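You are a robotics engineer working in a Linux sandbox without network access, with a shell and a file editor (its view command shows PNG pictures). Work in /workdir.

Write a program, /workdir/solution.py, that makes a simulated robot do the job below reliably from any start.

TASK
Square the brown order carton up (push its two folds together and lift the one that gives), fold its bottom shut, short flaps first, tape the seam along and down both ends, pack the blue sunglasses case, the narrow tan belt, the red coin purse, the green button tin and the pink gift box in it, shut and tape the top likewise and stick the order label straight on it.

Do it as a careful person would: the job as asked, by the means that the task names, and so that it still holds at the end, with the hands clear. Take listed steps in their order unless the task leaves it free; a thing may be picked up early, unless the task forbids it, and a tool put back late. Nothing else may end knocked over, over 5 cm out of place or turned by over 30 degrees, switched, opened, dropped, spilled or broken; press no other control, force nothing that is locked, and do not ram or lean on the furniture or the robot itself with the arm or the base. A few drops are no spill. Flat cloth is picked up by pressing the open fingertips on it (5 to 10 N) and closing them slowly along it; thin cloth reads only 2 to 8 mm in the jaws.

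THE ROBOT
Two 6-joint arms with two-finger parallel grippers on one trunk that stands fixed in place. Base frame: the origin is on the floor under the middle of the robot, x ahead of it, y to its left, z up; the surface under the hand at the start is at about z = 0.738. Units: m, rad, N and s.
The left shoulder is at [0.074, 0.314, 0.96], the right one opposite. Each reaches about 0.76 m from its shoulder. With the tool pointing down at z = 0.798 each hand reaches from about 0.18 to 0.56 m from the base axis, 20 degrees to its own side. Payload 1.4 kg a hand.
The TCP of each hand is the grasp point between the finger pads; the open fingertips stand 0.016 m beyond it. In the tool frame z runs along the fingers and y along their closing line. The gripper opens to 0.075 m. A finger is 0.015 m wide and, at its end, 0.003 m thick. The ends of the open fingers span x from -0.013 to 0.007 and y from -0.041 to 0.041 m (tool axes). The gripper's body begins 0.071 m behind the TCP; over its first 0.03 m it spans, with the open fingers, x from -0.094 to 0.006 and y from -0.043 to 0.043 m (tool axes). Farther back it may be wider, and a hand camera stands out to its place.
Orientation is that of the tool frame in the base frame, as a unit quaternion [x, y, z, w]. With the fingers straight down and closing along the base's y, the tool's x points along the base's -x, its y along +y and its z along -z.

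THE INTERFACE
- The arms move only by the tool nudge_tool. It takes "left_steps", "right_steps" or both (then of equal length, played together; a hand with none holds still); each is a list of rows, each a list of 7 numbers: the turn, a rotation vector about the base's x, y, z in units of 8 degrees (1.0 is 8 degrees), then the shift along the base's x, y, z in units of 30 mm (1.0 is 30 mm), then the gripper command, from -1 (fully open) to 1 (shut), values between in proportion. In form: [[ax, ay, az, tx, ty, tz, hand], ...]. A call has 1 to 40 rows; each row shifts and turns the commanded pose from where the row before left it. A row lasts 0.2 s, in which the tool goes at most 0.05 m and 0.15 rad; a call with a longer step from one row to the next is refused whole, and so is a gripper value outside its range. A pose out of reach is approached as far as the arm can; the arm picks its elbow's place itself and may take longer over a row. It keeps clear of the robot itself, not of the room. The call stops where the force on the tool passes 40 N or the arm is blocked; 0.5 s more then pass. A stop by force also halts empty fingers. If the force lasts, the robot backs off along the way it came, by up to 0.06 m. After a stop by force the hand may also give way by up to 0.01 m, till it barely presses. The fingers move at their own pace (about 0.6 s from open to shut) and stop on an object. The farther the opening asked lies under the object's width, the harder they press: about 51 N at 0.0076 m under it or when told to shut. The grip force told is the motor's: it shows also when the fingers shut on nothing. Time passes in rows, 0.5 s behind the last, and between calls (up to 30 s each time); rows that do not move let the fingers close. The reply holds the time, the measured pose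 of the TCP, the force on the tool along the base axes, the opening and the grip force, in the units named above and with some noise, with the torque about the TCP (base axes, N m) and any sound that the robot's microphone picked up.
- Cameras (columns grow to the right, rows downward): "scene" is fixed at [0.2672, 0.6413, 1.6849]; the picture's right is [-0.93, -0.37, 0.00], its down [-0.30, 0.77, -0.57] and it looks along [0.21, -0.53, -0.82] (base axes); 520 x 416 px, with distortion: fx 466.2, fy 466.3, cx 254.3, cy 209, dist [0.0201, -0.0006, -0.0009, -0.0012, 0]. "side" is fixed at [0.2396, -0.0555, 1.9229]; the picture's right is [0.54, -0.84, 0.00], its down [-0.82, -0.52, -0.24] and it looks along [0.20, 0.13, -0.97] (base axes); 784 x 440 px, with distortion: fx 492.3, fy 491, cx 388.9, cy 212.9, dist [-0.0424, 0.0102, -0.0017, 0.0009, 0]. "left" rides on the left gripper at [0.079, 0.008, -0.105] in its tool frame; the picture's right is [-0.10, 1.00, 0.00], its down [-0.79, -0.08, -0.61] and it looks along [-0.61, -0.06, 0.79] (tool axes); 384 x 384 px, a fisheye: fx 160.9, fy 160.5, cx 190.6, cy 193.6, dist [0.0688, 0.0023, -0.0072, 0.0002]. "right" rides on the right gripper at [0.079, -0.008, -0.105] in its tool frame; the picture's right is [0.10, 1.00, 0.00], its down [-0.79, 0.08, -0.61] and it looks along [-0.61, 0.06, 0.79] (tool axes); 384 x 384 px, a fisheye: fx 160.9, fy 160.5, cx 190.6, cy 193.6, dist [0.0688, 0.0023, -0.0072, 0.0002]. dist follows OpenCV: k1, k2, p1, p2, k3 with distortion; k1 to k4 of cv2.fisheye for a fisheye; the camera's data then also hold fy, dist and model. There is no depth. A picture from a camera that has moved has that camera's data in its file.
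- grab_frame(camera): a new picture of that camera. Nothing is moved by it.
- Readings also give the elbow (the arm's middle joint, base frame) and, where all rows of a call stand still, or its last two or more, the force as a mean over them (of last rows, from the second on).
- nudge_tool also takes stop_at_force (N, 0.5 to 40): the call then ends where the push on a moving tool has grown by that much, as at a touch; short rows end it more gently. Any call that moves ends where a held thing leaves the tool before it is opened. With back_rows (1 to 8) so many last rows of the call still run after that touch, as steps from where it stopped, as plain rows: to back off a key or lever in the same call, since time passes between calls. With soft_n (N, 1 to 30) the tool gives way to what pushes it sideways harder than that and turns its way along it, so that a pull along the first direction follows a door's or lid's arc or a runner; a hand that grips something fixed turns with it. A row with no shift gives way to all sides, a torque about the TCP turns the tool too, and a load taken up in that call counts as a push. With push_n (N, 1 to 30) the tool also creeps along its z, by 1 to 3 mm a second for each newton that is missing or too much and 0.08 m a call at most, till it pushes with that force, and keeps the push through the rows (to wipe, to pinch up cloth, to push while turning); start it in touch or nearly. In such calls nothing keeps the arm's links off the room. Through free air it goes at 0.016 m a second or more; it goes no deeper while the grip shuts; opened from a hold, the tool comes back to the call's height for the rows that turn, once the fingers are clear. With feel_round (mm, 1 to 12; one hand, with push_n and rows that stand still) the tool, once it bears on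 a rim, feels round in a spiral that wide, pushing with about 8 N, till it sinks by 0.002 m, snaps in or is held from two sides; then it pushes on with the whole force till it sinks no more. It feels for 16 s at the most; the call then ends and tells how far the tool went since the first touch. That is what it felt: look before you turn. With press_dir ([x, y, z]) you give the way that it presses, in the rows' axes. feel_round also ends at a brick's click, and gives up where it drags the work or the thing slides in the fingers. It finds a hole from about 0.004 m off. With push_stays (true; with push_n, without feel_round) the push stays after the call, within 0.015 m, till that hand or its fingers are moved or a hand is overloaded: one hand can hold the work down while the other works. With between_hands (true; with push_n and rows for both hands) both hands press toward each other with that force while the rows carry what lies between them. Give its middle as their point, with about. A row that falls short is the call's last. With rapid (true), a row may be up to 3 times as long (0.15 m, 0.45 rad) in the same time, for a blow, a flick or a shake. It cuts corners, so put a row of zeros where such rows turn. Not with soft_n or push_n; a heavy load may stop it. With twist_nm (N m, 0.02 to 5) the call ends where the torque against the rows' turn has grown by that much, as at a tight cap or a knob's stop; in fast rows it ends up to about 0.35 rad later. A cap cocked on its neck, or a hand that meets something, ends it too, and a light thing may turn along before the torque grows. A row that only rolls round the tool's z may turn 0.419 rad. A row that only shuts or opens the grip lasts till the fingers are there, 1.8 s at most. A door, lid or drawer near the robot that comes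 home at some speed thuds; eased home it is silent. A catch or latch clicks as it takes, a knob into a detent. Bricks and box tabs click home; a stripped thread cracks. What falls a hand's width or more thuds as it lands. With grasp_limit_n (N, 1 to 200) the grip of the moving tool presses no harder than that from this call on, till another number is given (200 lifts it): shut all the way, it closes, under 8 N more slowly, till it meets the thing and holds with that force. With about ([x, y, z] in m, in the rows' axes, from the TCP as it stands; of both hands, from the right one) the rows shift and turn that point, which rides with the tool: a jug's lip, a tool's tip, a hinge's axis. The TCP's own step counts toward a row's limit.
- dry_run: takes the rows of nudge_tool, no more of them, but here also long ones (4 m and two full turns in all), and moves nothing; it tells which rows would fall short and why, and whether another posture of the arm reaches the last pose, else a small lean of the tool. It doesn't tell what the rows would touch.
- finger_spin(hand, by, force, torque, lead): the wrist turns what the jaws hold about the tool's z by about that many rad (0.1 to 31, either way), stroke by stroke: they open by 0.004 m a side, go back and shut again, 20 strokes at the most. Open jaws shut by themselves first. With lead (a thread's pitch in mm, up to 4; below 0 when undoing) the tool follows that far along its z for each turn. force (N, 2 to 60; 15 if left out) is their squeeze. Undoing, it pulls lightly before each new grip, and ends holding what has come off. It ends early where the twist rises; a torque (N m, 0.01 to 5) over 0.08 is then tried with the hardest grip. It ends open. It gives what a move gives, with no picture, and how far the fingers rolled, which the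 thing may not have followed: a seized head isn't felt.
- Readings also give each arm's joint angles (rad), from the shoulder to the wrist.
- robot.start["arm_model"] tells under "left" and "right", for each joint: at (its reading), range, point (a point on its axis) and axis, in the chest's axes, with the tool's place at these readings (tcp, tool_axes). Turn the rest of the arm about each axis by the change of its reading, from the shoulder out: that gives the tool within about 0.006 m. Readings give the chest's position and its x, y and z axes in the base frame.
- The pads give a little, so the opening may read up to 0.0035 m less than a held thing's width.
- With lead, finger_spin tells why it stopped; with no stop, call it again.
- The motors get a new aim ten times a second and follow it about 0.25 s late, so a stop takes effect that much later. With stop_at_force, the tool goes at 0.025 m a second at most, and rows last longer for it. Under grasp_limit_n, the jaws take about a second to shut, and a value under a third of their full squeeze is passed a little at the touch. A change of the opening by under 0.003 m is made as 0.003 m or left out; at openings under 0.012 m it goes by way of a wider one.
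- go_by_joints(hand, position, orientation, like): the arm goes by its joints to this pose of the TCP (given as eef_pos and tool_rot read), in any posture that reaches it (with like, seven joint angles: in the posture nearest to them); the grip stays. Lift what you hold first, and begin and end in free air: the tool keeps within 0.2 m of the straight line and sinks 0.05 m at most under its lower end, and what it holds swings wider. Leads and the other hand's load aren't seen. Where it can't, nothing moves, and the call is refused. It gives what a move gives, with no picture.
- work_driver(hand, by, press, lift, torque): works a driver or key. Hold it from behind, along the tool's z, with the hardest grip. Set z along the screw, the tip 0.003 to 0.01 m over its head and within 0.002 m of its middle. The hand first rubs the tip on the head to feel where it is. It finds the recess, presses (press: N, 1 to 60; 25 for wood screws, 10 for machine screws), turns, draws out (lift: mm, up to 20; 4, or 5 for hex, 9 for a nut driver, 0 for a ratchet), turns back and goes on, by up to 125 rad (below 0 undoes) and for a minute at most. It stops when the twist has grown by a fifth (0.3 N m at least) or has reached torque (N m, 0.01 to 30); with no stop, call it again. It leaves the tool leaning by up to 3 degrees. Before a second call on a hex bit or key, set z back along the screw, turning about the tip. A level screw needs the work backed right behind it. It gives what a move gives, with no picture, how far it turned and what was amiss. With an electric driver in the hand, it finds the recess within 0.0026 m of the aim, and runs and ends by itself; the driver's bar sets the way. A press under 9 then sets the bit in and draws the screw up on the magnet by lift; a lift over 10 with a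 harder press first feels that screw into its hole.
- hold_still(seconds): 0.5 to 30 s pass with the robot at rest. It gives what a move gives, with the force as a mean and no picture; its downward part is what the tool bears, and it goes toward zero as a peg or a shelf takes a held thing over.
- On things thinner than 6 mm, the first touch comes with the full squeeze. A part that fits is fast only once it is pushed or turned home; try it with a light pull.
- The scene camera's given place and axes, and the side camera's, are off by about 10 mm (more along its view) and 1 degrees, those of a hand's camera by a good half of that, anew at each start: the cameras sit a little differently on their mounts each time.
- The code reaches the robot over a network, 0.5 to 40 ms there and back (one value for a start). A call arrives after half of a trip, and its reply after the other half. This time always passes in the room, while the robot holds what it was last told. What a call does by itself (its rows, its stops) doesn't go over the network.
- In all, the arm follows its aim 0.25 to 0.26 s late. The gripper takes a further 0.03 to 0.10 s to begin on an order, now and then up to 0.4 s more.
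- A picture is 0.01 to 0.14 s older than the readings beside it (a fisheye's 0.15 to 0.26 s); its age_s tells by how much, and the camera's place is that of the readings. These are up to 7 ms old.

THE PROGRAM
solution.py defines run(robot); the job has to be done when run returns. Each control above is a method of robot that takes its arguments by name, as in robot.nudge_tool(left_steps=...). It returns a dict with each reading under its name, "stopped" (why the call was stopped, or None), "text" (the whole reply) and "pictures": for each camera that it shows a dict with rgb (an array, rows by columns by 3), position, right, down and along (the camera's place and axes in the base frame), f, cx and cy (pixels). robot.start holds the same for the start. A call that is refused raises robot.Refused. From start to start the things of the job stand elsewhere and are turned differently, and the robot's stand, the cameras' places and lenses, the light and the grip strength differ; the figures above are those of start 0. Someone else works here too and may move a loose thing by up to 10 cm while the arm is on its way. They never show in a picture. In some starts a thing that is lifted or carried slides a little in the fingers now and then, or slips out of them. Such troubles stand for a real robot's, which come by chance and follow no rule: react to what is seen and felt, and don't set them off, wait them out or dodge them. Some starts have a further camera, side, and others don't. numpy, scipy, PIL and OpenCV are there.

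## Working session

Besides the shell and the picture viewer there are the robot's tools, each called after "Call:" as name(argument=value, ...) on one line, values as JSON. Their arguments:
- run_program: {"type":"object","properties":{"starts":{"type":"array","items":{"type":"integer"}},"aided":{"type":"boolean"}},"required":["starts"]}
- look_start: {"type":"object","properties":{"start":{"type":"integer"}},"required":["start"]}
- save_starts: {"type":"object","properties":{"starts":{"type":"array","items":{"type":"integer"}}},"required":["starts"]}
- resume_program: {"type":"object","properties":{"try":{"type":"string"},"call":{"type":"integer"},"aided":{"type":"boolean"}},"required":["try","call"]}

Start 0 reads:
time: 0.0
left_eef_pos: [0.2172, 0.508, 0.9754]
left_tool_rot: [-0.004, 1.0, 0.004, -0.001]
left_wrist_force: [-0.3, 0.3, 0.5]
left_wrist_torque: [0.02, 0.02, 0.01]
left_finger_gap: 0.075
left_gripper_force: 0.0
left_joint angles: [-0.799, 0.061, 0.0, 1.78, 1.297, 1.578, -0.792]
left_elbow: [0.085, 0.3259, 1.224]
right_eef_pos: [0.3248, -0.0795, 0.9548]
right_tool_rot: [-0.003, 1.0, 0.001, 0.003]
right_wrist_force: [0.2, 0.4, 0.6]
right_wrist_torque: [0.03, 0.0, 0.0]
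right_finger_gap: 0.075
right_gripper_force: 0.1
right_joint angles: [0.621, 0.415, 0.0, 1.422, 1.3, 1.573, 0.616]
right_elbow: [0.1629, -0.2271, 1.2019]
chest position: [-0.0001, 0.0001, 0.9598]
chest axes: [[1.0, -0.0003, 0.0], [0.0003, 1.0, 0.0], [0.0, 0.0, 1.0]]
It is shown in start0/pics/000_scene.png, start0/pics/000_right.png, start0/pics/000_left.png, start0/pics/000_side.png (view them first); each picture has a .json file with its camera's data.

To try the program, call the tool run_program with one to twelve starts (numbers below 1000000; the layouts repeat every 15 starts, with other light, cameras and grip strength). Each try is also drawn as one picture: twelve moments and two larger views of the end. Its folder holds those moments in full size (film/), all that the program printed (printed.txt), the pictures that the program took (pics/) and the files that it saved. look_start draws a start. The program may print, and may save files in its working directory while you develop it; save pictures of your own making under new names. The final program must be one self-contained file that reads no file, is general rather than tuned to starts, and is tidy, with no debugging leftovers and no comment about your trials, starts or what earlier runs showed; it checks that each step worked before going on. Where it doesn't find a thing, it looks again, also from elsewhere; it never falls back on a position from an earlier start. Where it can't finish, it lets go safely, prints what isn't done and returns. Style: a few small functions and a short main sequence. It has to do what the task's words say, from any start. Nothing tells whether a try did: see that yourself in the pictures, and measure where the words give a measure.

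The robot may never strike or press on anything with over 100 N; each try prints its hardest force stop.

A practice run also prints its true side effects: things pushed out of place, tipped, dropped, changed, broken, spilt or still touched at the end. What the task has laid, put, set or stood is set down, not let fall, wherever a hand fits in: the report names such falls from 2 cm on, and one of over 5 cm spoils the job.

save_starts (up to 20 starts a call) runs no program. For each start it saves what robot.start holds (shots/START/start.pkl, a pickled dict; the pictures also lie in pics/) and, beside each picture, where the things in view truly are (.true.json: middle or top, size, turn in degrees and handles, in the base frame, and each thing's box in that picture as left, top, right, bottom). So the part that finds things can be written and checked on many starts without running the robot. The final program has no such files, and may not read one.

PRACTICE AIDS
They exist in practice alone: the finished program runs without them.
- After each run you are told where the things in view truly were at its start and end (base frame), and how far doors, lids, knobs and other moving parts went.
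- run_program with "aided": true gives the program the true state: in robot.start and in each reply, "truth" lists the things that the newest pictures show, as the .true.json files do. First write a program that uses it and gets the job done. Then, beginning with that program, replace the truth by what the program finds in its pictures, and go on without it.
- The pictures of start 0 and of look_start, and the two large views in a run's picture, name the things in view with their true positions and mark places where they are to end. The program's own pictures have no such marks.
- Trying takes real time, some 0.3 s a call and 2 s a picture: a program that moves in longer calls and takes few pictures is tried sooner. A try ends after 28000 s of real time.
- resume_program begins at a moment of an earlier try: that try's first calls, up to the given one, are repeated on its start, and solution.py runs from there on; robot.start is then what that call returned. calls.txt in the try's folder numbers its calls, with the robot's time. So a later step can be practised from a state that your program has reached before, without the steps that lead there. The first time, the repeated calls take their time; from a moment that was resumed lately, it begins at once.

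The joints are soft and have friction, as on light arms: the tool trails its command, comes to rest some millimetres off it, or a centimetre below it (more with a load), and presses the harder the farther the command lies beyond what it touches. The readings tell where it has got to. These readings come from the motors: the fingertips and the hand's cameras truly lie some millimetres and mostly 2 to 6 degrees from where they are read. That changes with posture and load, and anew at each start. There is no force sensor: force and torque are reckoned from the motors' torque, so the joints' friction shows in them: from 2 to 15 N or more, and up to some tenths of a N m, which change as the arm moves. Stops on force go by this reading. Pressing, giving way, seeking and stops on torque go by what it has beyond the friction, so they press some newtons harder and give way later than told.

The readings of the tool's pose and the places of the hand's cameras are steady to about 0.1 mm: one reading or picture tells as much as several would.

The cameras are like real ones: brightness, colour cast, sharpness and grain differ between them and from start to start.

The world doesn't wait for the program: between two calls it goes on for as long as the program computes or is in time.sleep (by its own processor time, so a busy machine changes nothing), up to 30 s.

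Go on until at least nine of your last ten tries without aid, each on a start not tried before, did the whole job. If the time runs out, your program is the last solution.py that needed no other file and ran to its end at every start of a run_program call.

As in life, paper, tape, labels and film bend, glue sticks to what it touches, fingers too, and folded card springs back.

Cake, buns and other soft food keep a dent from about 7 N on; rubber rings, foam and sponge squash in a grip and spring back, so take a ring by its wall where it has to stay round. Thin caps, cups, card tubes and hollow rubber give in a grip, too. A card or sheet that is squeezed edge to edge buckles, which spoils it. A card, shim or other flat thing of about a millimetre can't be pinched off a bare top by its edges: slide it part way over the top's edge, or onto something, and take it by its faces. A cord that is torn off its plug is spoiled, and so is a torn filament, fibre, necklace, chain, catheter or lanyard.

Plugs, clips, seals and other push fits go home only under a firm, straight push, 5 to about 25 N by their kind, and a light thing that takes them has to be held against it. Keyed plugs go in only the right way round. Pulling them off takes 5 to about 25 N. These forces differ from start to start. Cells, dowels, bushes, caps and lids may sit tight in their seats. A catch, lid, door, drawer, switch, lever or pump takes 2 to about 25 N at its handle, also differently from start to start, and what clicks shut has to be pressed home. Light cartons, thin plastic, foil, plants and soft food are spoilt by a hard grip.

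```bash
cd /workdir; ls -laR . | head -50; cat start0/pics/*.json; nproc; free -g; python3 -V
```

```text
.:
total 16
drwxr-xr-x  4 agent agent 4096 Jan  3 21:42 .
drwxr-xr-x 22 root  root  4096 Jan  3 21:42 ..
drwxr-xr-x  2 agent agent 4096 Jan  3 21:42 pics
drwxr-xr-x  3 agent agent 4096 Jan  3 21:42 start0

./pics:
total 8
drwxr-xr-x 2 agent agent 4096 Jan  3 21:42 .
drwxr-xr-x 4 agent agent 4096 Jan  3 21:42 ..

./start0:
total 12
drwxr-xr-x 3 agent agent 4096 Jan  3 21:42 .
drwxr-xr-x 4 agent agent 4096 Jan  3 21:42 ..
drwxr-xr-x 2 agent agent 4096 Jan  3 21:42 pics

./start0/pics:
total 1336
drwxr-xr-x 2 agent agent   4096 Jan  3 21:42 .
drwxr-xr-x 3 agent agent   4096 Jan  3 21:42 ..
-rw-r--r-- 1 agent agent    273 Jan  1  1970 000_left.json
-rw-r--r-- 1 agent agent 236647 Jan  1  1970 000_left.png
-rw-r--r-- 1 agent agent    275 Jan  1  1970 000_right.json
-rw-r--r-- 1 agent agent 220219 Jan  1  1970 000_right.png
-rw-r--r-- 1 agent agent    279 Jan  1  1970 000_scene.json
-rw-r--r-- 1 agent agent 359310 Jan  1  1970 000_scene.png
-rw-r--r-- 1 agent agent    277 Jan  1  1970 000_side.json
-rw-r--r-- 1 agent agent 523800 Jan  1  1970 000_side.png
{"position": [0.1377, 0.5145, 1.081], "right": [0.0922, 0.9957, 0.0083], "down": [0.7882, -0.0781, 0.6106], "along": [0.6086, -0.0498, -0.792], "f": 160.9, "cx": 190.6, "cy": 193.6, "fy": 160.5, "dist": [0.0688, 0.0023, -0.0072, 0.0002], "model": "fisheye", "age_s": 0.172}{"position": [0.2448, -0.0891, 1.0601], "right": [-0.1009, 0.9949, 0.0016], "down": [0.7834, 0.0784, 0.6166], "along": [0.6133, 0.0636, -0.7873], "f": 160.9, "cx": 190.6, "cy": 193.6, "fy": 160.5, "dist": [0.0688, 0.0023, -0.0072, 0.0002], "model": "fisheye", "age_s": 0.245}{"position": [0.2672, 0.6413, 1.6849], "right": [-0.9295, -0.3688, 0.0], "down":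 [-0.3041, 0.7665, -0.5657], "along": [0.2086, -0.5259, -0.8246], "f": 466.2, "cx": 254.3, "cy": 209.0, "fy": 466.3, "dist": [0.0201, -0.0006, -0.0009, -0.0012, 0], "model": "radial", "age_s": 0.117}{"position": [0.2396, -0.0555, 1.9229], "right": [0.5398, -0.8418, 0.0], "down": [-0.8171, -0.524, -0.2404], "along": [0.2024, 0.1298, -0.9707], "f": 492.3, "cx": 388.9, "cy": 212.9, "fy": 491.0, "dist": [-0.0424, 0.0102, -0.0017, 0.0009, 0], "model": "radial", "age_s": 0.112}2
               total        used        free      shared  buff/cache   available
Mem:               3           0           3           0           0           3
Swap:              0           0           0
Python 3.13.15
```

View /workdir/start0/pics/000_scene.png

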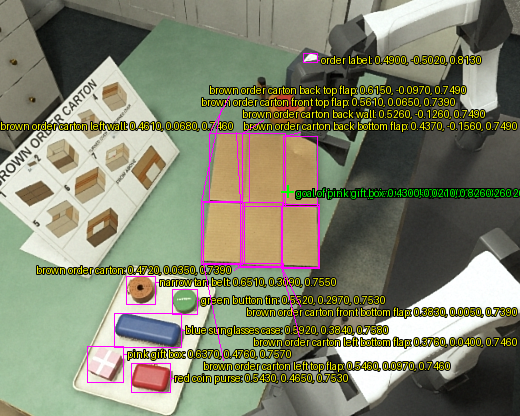

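View /workdir/start0/pics/000_side.png

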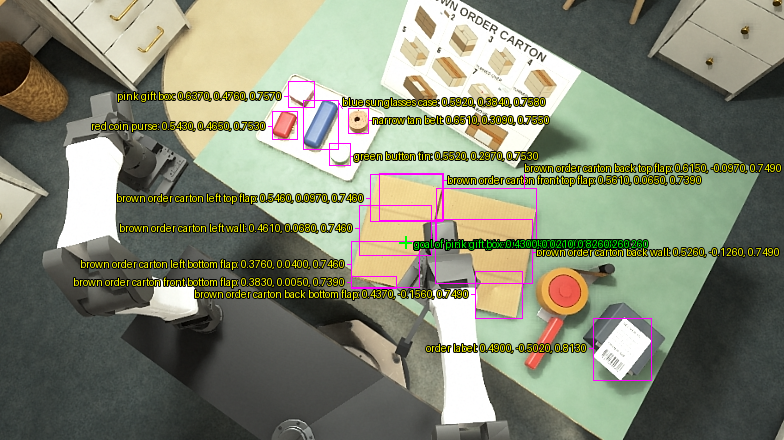

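View /workdir/start0/pics/000_left.png

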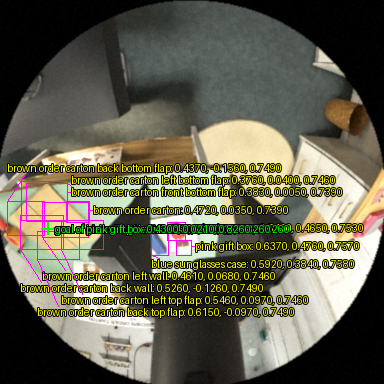

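View /workdir/start0/pics/000_right.png

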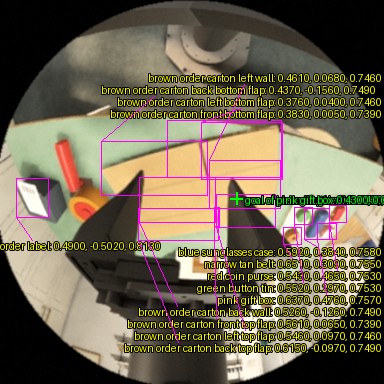

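Call:
save_starts(starts=[0,1,2,3,4,5,6,7,8,9,10,11,12,13,14])

```text
shots/0: start.pkl, pics/000_scene.true.json, pics/000_right.true.json, pics/000_left.true.json, pics/000_side.true.json
shots/1: start.pkl, pics/000_scene.true.json, pics/000_right.true.json, pics/000_left.true.json, pics/000_side.true.json
shots/2: start.pkl, pics/000_scene.true.json, pics/000_right.true.json, pics/000_left.true.json, pics/000_side.true.json
shots/3: start.pkl, pics/000_scene.true.json, pics/000_right.true.json, pics/000_left.true.json, pics/000_side.true.json
shots/4: start.pkl, pics/000_scene.true.json, pics/000_right.true.json, pics/000_left.true.json, pics/000_side.true.json
shots/5: start.pkl, pics/000_scene.true.json, pics/000_right.true.json, pics/000_left.true.json, pics/000_side.true.json
shots/6: start.pkl, pics/000_scene.true.json, pics/000_right.true.json, pics/000_left.true.json, pics/000_side.true.json
shots/7: start.pkl, pics/000_scene.true.json, pics/000_right.true.json, pics/000_left.true.json, pics/000_side.true.json
shots/8: start.pkl, pics/000_scene.true.json, pics/000_right.true.json, pics/000_left.true.json, pics/000_side.true.json
shots/9: start.pkl, pics/000_scene.true.json, pics/000_right.true.json, pics/000_left.true.json, pics/000_side.true.json
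shots/10: start.pkl, pics/000_scene.true.json, pics/000_right.true.json, pics/000_left.true.json, pics/000_side.true.json
shots/11: start.pkl, pics/000_scene.true.json, pics/000_right.true.json, pics/000_left.true.json, pics/000_side.true.json
shots/12: start.pkl, pics/000_scene.true.json, pics/000_right.true.json, pics/000_left.true.json, pics/000_side.true.json
shots/13: start.pkl, pics/000_scene.true.json, pics/000_right.true.json, pics/000_left.true.json, pics/000_side.true.json
shots/14: start.pkl, pics/000_scene.true.json, pics/000_right.true.json, pics/000_left.true.json, pics/000_side.true.json
```

```bash
cd /workdir; ls shots/0 shots/0/pics; cat shots/0/pics/000_side.true.json; echo; cat shots/0/pics/000_scene.true.json; python3 -c "
import pickle
d=pickle.load(open('shots/0/start.pkl','rb'))
for k,v in d.items():
    if k!='pictures': print(k,':',v)
for k,v in d['pictures'].items(): print(k,{a:(b if a!='rgb' else b.shape) for a,b in v.items()})
"; pip list 2>/dev/null
```

```text
shots/0:
pics
start.pkl

shots/0/pics:
000_left.json
000_left.png
000_left.true.json
000_right.json
000_right.png
000_right.true.json
000_scene.json
000_scene.png
000_scene.true.json
000_side.json
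000_side.png
000_side.true.json
{"time_s": 0.0, "things": [{"name": "brown order carton", "centre": [0.472, 0.035, 0.739], "size": [0.24, 0.101, 0.004], "yaw": -72.0, "tilt": 0, "foot_top_z": [0.737, 0.741]}, {"name": "blue sunglasses case", "centre": [0.592, 0.384, 0.758], "size": [0.135, 0.048, 0.034], "yaw": -170.0, "tilt": 0, "foot_top_z": [0.741, 0.775], "box": [303, 100, 338, 149]}, {"name": "brown order carton inside", "top": [0.43, 0.021, 0.826], "size": [0.228, 0.158], "yaw": -72.0}, {"name": "narrow tan belt", "centre": [0.651, 0.309, 0.755], "size": [0.056, 0.056, 0.028], "yaw": -173.0, "tilt": 0, "foot_top_z": [0.741, 0.769], "box": [348, 108, 368, 133]}, {"name": "red coin purse", "centre": [0.543, 0.465, 0.753], "size": [0.072, 0.046, 0.024], "yaw": -168.0, "tilt": 0, "foot_top_z": [0.741, 0.765], "box": [272, 111, 297, 139]}, {"name": "green button tin", "centre": [0.552, 0.297, 0.753], "size": [0.051, 0.051, 0.023], "yaw": -153.0, "tilt": 0, "foot_top_z": [0.741, 0.764], "box": [329, 143, 350, 165]}, {"name": "pink gift box", "centre": [0.637, 0.476, 0.757], "size": [0.048, 0.048, 0.03], "yaw": -179.0, "tilt": 0, "foot_top_z": [0.741, 0.772], "box": [288, 81, 314, 107]}, {"name": "order label", "centre": [0.49, -0.502, 0.813], "size": [0.076, 0.114, 0.0], "yaw": -101.0, "tilt": 0, "foot_top_z": [0.812, 0.813], "box": [593, 318, 651, 380]}, {"name": "brown order carton front bottom flap", "centre": [0.383, 0.005, 0.739], "handles": [[0.338, 0.031, 0.739]], "moves": "turns", "axis": [-0.32, 0.95, 0.0], "pivot": [0.424, 0.019, 0.739], "now": 0.0, "shut_open": [90.0, 0.0], "box": [351, 276, 396, 288]}, {"name": "brown order carton left bottom flap", "centre": [0.376, 0.04, 0.746], "handles": [[0.351, 0.003, 0.747]], "moves": "turns", "axis": [0.32, -0.95, 0.03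], "pivot": [0.417, 0.053, 0.746], "now": 0.0, "shut_open": [90.0, 0.0], "box": [351, 241, 419, 287]}, {"name": "brown order carton back bottom flap", "centre": [0.437, -0.156, 0.749], "handles": [[0.416, -0.204, 0.749]], "moves": "turns", "axis": [0.32, -0.95, 0.0], "pivot": [0.478, -0.142, 0.749], "now": 0.0, "shut_open": [90.0, 0.0], "box": [475, 271, 522, 318]}, {"name": "brown order carton left wall", "centre": [0.461, 0.068, 0.746], "moves": "turns", "axis": [-0.95, -0.32, 0.0], "pivot": [0.488, -0.012, 0.747], "now": 2.0, "shut_open": [90.0, 0.0], "box": [359, 205, 431, 255]}, {"name": "brown order carton back wall", "centre": [0.526, -0.126, 0.749], "moves": "turns", "axis": [-0.95, -0.32, 0.0], "pivot": [0.564, -0.24, 0.747], "now": 178.0, "shut_open": [90.0, 0.0], "box": [435, 219, 532, 283]}, {"name": "brown order carton front top flap", "centre": [0.561, 0.065, 0.739], "handles": [[0.594, 0.076, 0.739]], "moves": "turns", "axis": [0.32, -0.95, 0.0], "pivot": [0.52, 0.051, 0.739], "now": 0.0, "shut_open": [90.0, 0.0], "box": [379, 173, 443, 220]}, {"name": "brown order carton left top flap", "centre": [0.546, 0.097, 0.746], "handles": [[0.579, 0.108, 0.746]], "moves": "turns", "axis": [-0.32, 0.95, -0.03], "pivot": [0.505, 0.083, 0.746], "now": 0.0, "shut_open": [90.0, 0.0], "box": [370, 174, 442, 221]}, {"name": "brown order carton back top flap", "centre": [0.615, -0.097, 0.749], "handles": [[0.648, -0.086, 0.749]], "moves": "turns", "axis": [-0.32, 0.95, 0.0], "pivot": [0.574, -0.11, 0.749], "now": 0.0, "shut_open": [90.0, 0.0], "box": [436, 188, 536, 242]}]}
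{"time_s": 0.0, "things": [{"name": "brown order carton", "centre": [0.472, 0.035, 0.739], "size": [0.24, 0.101, 0.004], "yaw": -72.0, "tilt": 0, "foot_top_z": [0.737, 0.741], "box": [238, 263, 283, 267]}, {"name": "blue sunglasses case", "centre": [0.592, 0.384, 0.758], "size": [0.135, 0.048, 0.034], "yaw": -170.0, "tilt": 0, "foot_top_z": [0.741, 0.775], "box": [114, 313, 181, 347]}, {"name": "brown order carton inside", "top": [0.43, 0.021, 0.826], "size": [0.228, 0.158], "yaw": -72.0}, {"name": "narrow tan belt", "centre": [0.651, 0.309, 0.755], "size": [0.056, 0.056, 0.028], "yaw": -173.0, "tilt": 0, "foot_top_z": [0.741, 0.769], "box": [126, 276, 155, 304]}, {"name": "red coin purse", "centre": [0.543, 0.465, 0.753], "size": [0.072, 0.046, 0.024], "yaw": -168.0, "tilt": 0, "foot_top_z": [0.741, 0.765], "box": [131, 363, 170, 392]}, {"name": "green button tin", "centre": [0.552, 0.297, 0.753], "size": [0.051, 0.051, 0.023], "yaw": -153.0, "tilt": 0, "foot_top_z": [0.741, 0.764], "box": [172, 289, 197, 314]}, {"name": "pink gift box", "centre": [0.637, 0.476, 0.757], "size": [0.048, 0.048, 0.03], "yaw": -179.0, "tilt": 0, "foot_top_z": [0.741, 0.772], "box": [87, 346, 123, 382]}, {"name": "order label", "centre": [0.49, -0.502, 0.813], "size": [0.076, 0.114, 0.0], "yaw": -101.0, "tilt": 0, "foot_top_z": [0.812, 0.813], "box": [303, 53, 317, 62]}, {"name": "brown order carton front bottom flap", "centre": [0.383, 0.005, 0.739], "handles": [[0.338, 0.031, 0.739]], "moves": "turns", "axis": [-0.32, 0.95, 0.0], "pivot": [0.424, 0.019, 0.739], "now": 0.0, "shut_open": [90.0, 0.0], "box": [282, 204, 319, 268]}, {"name": "brown order carton left bottom flap", "centre": [0.376, 0.04, 0.746], "handles": [[0.351, 0.003, 0.747]], "moves": "turns", "axis": [0.32, -0.95, 0.03], "pivot":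 [0.417, 0.053, 0.746], "now": 0.0, "shut_open": [90.0, 0.0], "box": [281, 206, 318, 267]}, {"name": "brown order carton back bottom flap", "centre": [0.437, -0.156, 0.749], "handles": [[0.416, -0.204, 0.749]], "moves": "turns", "axis": [0.32, -0.95, 0.0], "pivot": [0.478, -0.142, 0.749], "now": 0.0, "shut_open": [90.0, 0.0], "box": [283, 136, 317, 206]}, {"name": "brown order carton left wall", "centre": [0.461, 0.068, 0.746], "moves": "turns", "axis": [-0.95, -0.32, 0.0], "pivot": [0.488, -0.012, 0.747], "now": 2.0, "shut_open": [90.0, 0.0], "box": [240, 202, 282, 266]}, {"name": "brown order carton back wall", "centre": [0.526, -0.126, 0.749], "moves": "turns", "axis": [-0.95, -0.32, 0.0], "pivot": [0.564, -0.24, 0.747], "now": 178.0, "shut_open": [90.0, 0.0], "box": [242, 133, 285, 206]}, {"name": "brown order carton front top flap", "centre": [0.561, 0.065, 0.739], "handles": [[0.594, 0.076, 0.739]], "moves": "turns", "axis": [0.32, -0.95, 0.0], "pivot": [0.52, 0.051, 0.739], "now": 0.0, "shut_open": [90.0, 0.0], "box": [201, 201, 242, 264]}, {"name": "brown order carton left top flap", "centre": [0.546, 0.097, 0.746], "handles": [[0.579, 0.108, 0.746]], "moves": "turns", "axis": [-0.32, 0.95, -0.03], "pivot": [0.505, 0.083, 0.746], "now": 0.0, "shut_open": [90.0, 0.0], "box": [203, 202, 244, 263]}, {"name": "brown order carton back top flap", "centre": [0.615, -0.097, 0.749], "handles": [[0.648, -0.086, 0.749]], "moves": "turns", "axis": [-0.32, 0.95, 0.0], "pivot": [0.574, -0.11, 0.749], "now": 0.0, "shut_open": [90.0, 0.0], "box": [209, 133, 249, 202]}]}stopped : None
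text : time: 0.0
left_eef_pos: [0.2172, 0.508, 0.9754]
left_tool_rot: [-0.004, 1.0, 0.004, -0.001]
left_wrist_force: [-0.3, 0.3, 0.5]
left_wrist_torque: [0.02, 0.02, 0.01]
left_finger_gap: 0.075
left_gripper_force: 0.0
left_joint angles: [-0.799, 0.061, 0.0, 1.78, 1.297, 1.578, -0.792]
left_elbow: [0.085, 0.3259, 1.224]
right_eef_pos: [0.3248, -0.0795, 0.9548]
right_tool_rot: [-0.003, 1.0, 0.001, 0.003]
right_wrist_force: [0.2, 0.4, 0.6]
right_wrist_torque: [0.03, 0.0, 0.0]
right_finger_gap: 0.075
right_gripper_force: 0.1
right_joint angles: [0.621, 0.415, 0.0, 1.422, 1.3, 1.573, 0.616]
right_elbow: [0.1629, -0.2271, 1.2019]
chest position: [-0.0001, 0.0001, 0.9598]
chest axes: [[1.0, -0.0003, 0.0], [0.0003, 1.0, 0.0], [0.0, 0.0, 1.0]]
time : 0.0
left_eef_pos : [0.2172, 0.508, 0.9754]
left_tool_rot : [-0.004, 1.0, 0.004, -0.001]
left_wrist_force : [-0.3, 0.3, 0.5]
left_wrist_torque : [0.02, 0.02, 0.01]
left_finger_gap : 0.075
left_gripper_force : 0.0
left_joint angles : [-0.799, 0.061, 0.0, 1.78, 1.297, 1.578, -0.792]
left_elbow : [0.085, 0.3259, 1.224]
right_eef_pos : [0.3248, -0.0795, 0.9548]
right_tool_rot : [-0.003, 1.0, 0.001, 0.003]
right_wrist_force : [0.2, 0.4, 0.6]
right_wrist_torque : [0.03, 0.0, 0.0]
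right_finger_gap : 0.075
right_gripper_force : 0.1
right_joint angles : [0.621, 0.415, 0.0, 1.422, 1.3, 1.573, 0.616]
right_elbow : [0.1629, -0.2271, 1.2019]
chest position : [-0.0001, 0.0001, 0.9598]
chest axes : [[1.0, -0.0003, 0.0], [0.0003, 1.0, 0.0], [0.0, 0.0, 1.0]]
arm_model : {'left': {'at': [-0.79954, 0.06056, 0.00017, 1.78041, 1.29591, 1.5776, -0.7929], 'range': [[-2.58309, 3.01942], [-1.53589, 2.05949], [0.0, 0.0], [0.03491, 3.05433], [-1.53589, 1.53589], [0.03491, 3.10669], [-2.05949, 2.05949]], 'point': [[0.06, 0.3, -0.0409], [0.074, 0.3143, 0.0], [0.074, 0.3143, 0.0], [0.0851, 0.3258, 0.2635], [0.2608, 0.5066, 0.256], [0.2886, 0.5352, 0.1821], [0.261, 0.5071, 0.1467]], 'axis': [[0.0, 0.0, -1.0], [-0.7171, 0.697, 0.0], [0.0, 0.0, 0.0], [-0.7171, 0.697, 0.0], [-0.7171, 0.697, 0.0], [0.697, 0.7171, 0.0047], [0.0016, -0.0081, 1.0]], 'slides': [False, False, False, False, False, False, False], 'tcp': [0.2168, 0.5079, 0.0157], 'tool_axes': [[-1.0, -0.0068, 0.0015], [-0.0067, 0.9999, 0.0081], [-0.0016, 0.0081, -1.0]]}, 'right': {'at': [0.62116, 0.41452, 0.0, 1.42209, 1.3001, 1.57202, 0.61645], 'range': [[-2.58309, 3.01942], [-1.53589, 2.05949], [0.0, 0.0], [0.03491, 3.05433], [-1.53589, 1.53589], [0.03491, 3.10669], [-2.05949, 2.05949]], 'point': [[0.06, -0.3, -0.0409], [0.0762, -0.2883, 0.0], [0.0762, -0.2883, 0.0], [0.1627, -0.2265, 0.2416], [0.3678, -0.0797, 0.2352], [0.4002, -0.0565, 0.1614], [0.3682, -0.0794, 0.1259]], 'axis': [[0.0, 0.0, 1.0], [-0.582, 0.8132, 0.0], [0.0, 0.0, 0.0], [-0.582, 0.8132, 0.0], [-0.582, 0.8132, 0.0], [-0.8131, -0.582, -0.0049], [0.0047, 0.0018, -1.0]], 'slides': [False, False, False, False, False, False, False], 'tcp': [0.3248, -0.0794, -0.0053], 'tool_axes': [[-1.0, -0.0048, -0.0047], [-0.0048, 1.0, 0.0018], [0.0047, 0.0018, -1.0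]]}}
scene {'position': array([0.2672, 0.6413, 1.6849]), 'right': array([-0.9295, -0.3688,  0.    ]), 'down': array([-0.3041,  0.7665, -0.5657]), 'along': array([ 0.2086, -0.5259, -0.8246]), 'f': 466.2, 'cx': 254.3, 'cy': 209.0, 'fy': 466.3, 'dist': array([ 0.0201, -0.0006, -0.0009, -0.0012,  0.    ]), 'model': 'radial', 'age_s': 0.117, 'rgb': (416, 520, 3)}
right {'position': array([ 0.2448, -0.0891,  1.0601]), 'right': array([-0.1009,  0.9949,  0.0016]), 'down': array([0.7834, 0.0784, 0.6166]), 'along': array([ 0.6133,  0.0636, -0.7873]), 'f': 160.9, 'cx': 190.6, 'cy': 193.6, 'fy': 160.5, 'dist': array([ 0.0688,  0.0023, -0.0072,  0.0002]), 'model': 'fisheye', 'age_s': 0.245, 'rgb': (384, 384, 3)}
left {'position': array([0.1377, 0.5145, 1.081 ]), 'right': array([0.0922, 0.9957, 0.0083]), 'down': array([ 0.7882, -0.0781,  0.6106]), 'along': array([ 0.6086, -0.0498, -0.792 ]), 'f': 160.9, 'cx': 190.6, 'cy': 193.6, 'fy': 160.5, 'dist': array([ 0.0688,  0.0023, -0.0072,  0.0002]), 'model': 'fisheye', 'age_s': 0.172, 'rgb': (384, 384, 3)}
side {'position': array([ 0.2396, -0.0555,  1.9229]), 'right': array([ 0.5398, -0.8418,  0.    ]), 'down': array([-0.8171, -0.524 , -0.2404]), 'along': array([ 0.2024,  0.1298, -0.9707]), 'f': 492.3, 'cx': 388.9, 'cy': 212.9, 'fy': 491.0, 'dist': array([-0.0424,  0.0102, -0.0017,  0.0009,  0.    ]), 'model': 'radial', 'age_s': 0.112, 'rgb': (440, 784, 3)}
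```

```bash
cd /workdir; mkdir -p tmp; python3 -c "
import pickle,cv2,numpy as np
ims=[];ims2=[]
for s in range(15):
    d=pickle.load(open(f'shots/{s}/start.pkl','rb'))
    print(s,{k:(v['rgb'].shape,v['position'].round(2).tolist(),v['f']) for k,v in d['pictures'].items() if k in('scene','side')}, d['left_eef_pos'],d['right_eef_pos'],d['chest position'])
    ims.append(cv2.resize(d['pictures']['scene']['rgb'],(520,416)))
    ims2.append(cv2.resize(d['pictures']['side']['rgb'],(784,440)))
ims.append(ims[0]*0);ims2.append(ims2[0]*0)
cv2.imwrite('tmp/a.png',np.vstack([np.hstack(ims[i:i+4]) for i in range(0,16,4)])[...,::-1])
cv2.imwrite('tmp/b.png',np.vstack([np.hstack(ims2[i:i+3]) for i in range(0,15,3)])[...,::-1])
d=pickle.load(open(f'shots/0/start.pkl','rb'))
cv2.imwrite('tmp/c.png',cv2.resize(d['pictures']['side']['rgb'],None,fx=2.4,fy=2.4,interpolation=cv2.INTER_CUBIC)[...,::-1])
"; python3 -c "import numpy,scipy,cv2,PIL;print(numpy.__version__,scipy.__version__,cv2.__version__)"; python3 -c "import mujoco"; python3 -c "import matplotlib"; which gcc
```

```text
0 {'scene': ((416, 520, 3), [0.27, 0.64, 1.68], 466.2), 'side': ((440, 784, 3), [0.24, -0.06, 1.92], 492.3)} [0.2172, 0.508, 0.9754] [0.3248, -0.0795, 0.9548] [-0.0001, 0.0001, 0.9598]
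1 {'scene': ((416, 520, 3), [0.74, 0.64, 1.69], 438.0), 'side': ((440, 784, 3), [0.08, -0.94, 1.48], 422.4)} [0.2912, 0.564, 0.9507] [0.3144, -0.111, 0.9502] [-0.0, 0.0, 0.96]
2 {'scene': ((416, 520, 3), [1.02, 0.38, 1.62], 489.7), 'side': ((440, 784, 3), [0.12, -0.11, 1.88], 583.5)} [0.3521, 0.3787, 0.9569] [0.2734, -0.0128, 0.9856] [-0.0, 0.0001, 0.96]
3 {'scene': ((416, 520, 3), [0.03, 0.7, 2.03], 540.5), 'side': ((440, 784, 3), [0.68, 0.03, 1.94], 530.9)} [0.2248, 0.5025, 0.9589] [0.2672, -0.0614, 0.9594] [-0.0, 0.0001, 0.9599]
4 {'scene': ((416, 520, 3), [-0.1, 0.68, 2.05], 563.2), 'side': ((440, 784, 3), [0.25, -0.28, 1.9], 384.2)} [0.1992, 0.6258, 0.9572] [0.2738, 0.0172, 0.956] [-0.0001, -0.0001, 0.9602]
5 {'scene': ((416, 520, 3), [0.81, 0.58, 1.68], 452.8), 'side': ((440, 784, 3), [0.3, -0.72, 1.68], 350.5)} [0.1917, 0.5267, 0.9669] [0.274, 0.0004, 0.9668] [0.0002, -0.0002, 0.9599]
6 {'scene': ((416, 520, 3), [0.24, 0.74, 1.75], 370.6), 'side': ((440, 784, 3), [0.06, -0.13, 2.23], 583.5)} [0.158, 0.5401, 0.9861] [0.2715, 0.0247, 0.9635] [0.0, -0.0001, 0.9601]
7 {'scene': ((416, 520, 3), [0.65, 0.84, 1.5], 415.6), 'side': ((440, 784, 3), [0.18, 0.29, 1.85], 554.7)} [0.2046, 0.5213, 1.0039] [0.2701, -0.0477, 0.9524] [-0.0, -0.0001, 0.9598]
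8 {'scene': ((416, 520, 3), [0.38, -0.69, 1.66], 342.4), 'side': ((440, 784, 3), [0.19, 0.23, 1.91], 524.0)} [0.2949, 0.3597, 1.0182] [0.2723, 0.0333, 0.9558] [-0.0, -0.0, 0.9601]
9 {'scene': ((416, 520, 3), [-0.4, -0.68, 1.95], 537.0), 'side': ((440, 784, 3), [0.04, -0.11, 1.93], 583.5)} [0.2021, 0.5194, 1.0008] [0.2692, -0.0504, 0.9479] [-0.0, -0.0001, 0.9601]
10 {'scene': ((416, 520, 3), [1.02, 0.69, 1.49], 432.1), 'side': ((440, 784, 3), [0.01, 0.01, 2.24], 583.5)} [0.1585, 0.5395, 1.0143] [0.2724, 0.0341, 0.9641] [-0.0, 0.0, 0.9601]
11 {'scene': ((416, 520, 3), [0.17, 0.77, 2.04], 563.2), 'side': ((440, 784, 3), [0.27, 0.16, 1.91], 538.6)} [0.1851, 0.5293, 0.9656] [0.2739, 0.0045, 0.9873] [0.0001, -0.0, 0.96]
12 {'scene': ((416, 520, 3), [0.2, 0.73, 1.67], 460.8), 'side': ((440, 784, 3), [0.02, 0.03, 1.86], 583.5)} [0.187, 0.6285, 0.9576] [0.3153, -0.3478, 0.9552] [-0.0001, 0.0001, 0.9601]
13 {'scene': ((416, 520, 3), [0.21, 1.12, 1.71], 563.2), 'side': ((440, 784, 3), [0.17, 0.28, 1.87], 448.6)} [0.1943, 0.5218, 0.9666] [0.2705, -0.0366, 0.9666] [0.0001, -0.0, 0.96]
14 {'scene': ((416, 520, 3), [0.33, -0.89, 1.54], 381.9), 'side': ((440, 784, 3), [0.51, -0.12, 1.95], 445.6)} [0.2372, 0.4923, 0.958] [0.263, -0.0774, 1.0141] [0.0002, 0.0001, 0.9601]
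2.3.5 1.16.1 4.12.0Traceback (most recent call last):
  File "<string>", line 1, in <module>
    import matplotlib
ModuleNotFoundError: No module named 'matplotlib'
which: no gcc in (/usr/local/sbin:/usr/local/bin:/usr/sbin:/usr/bin:/sbin:/bin)
```

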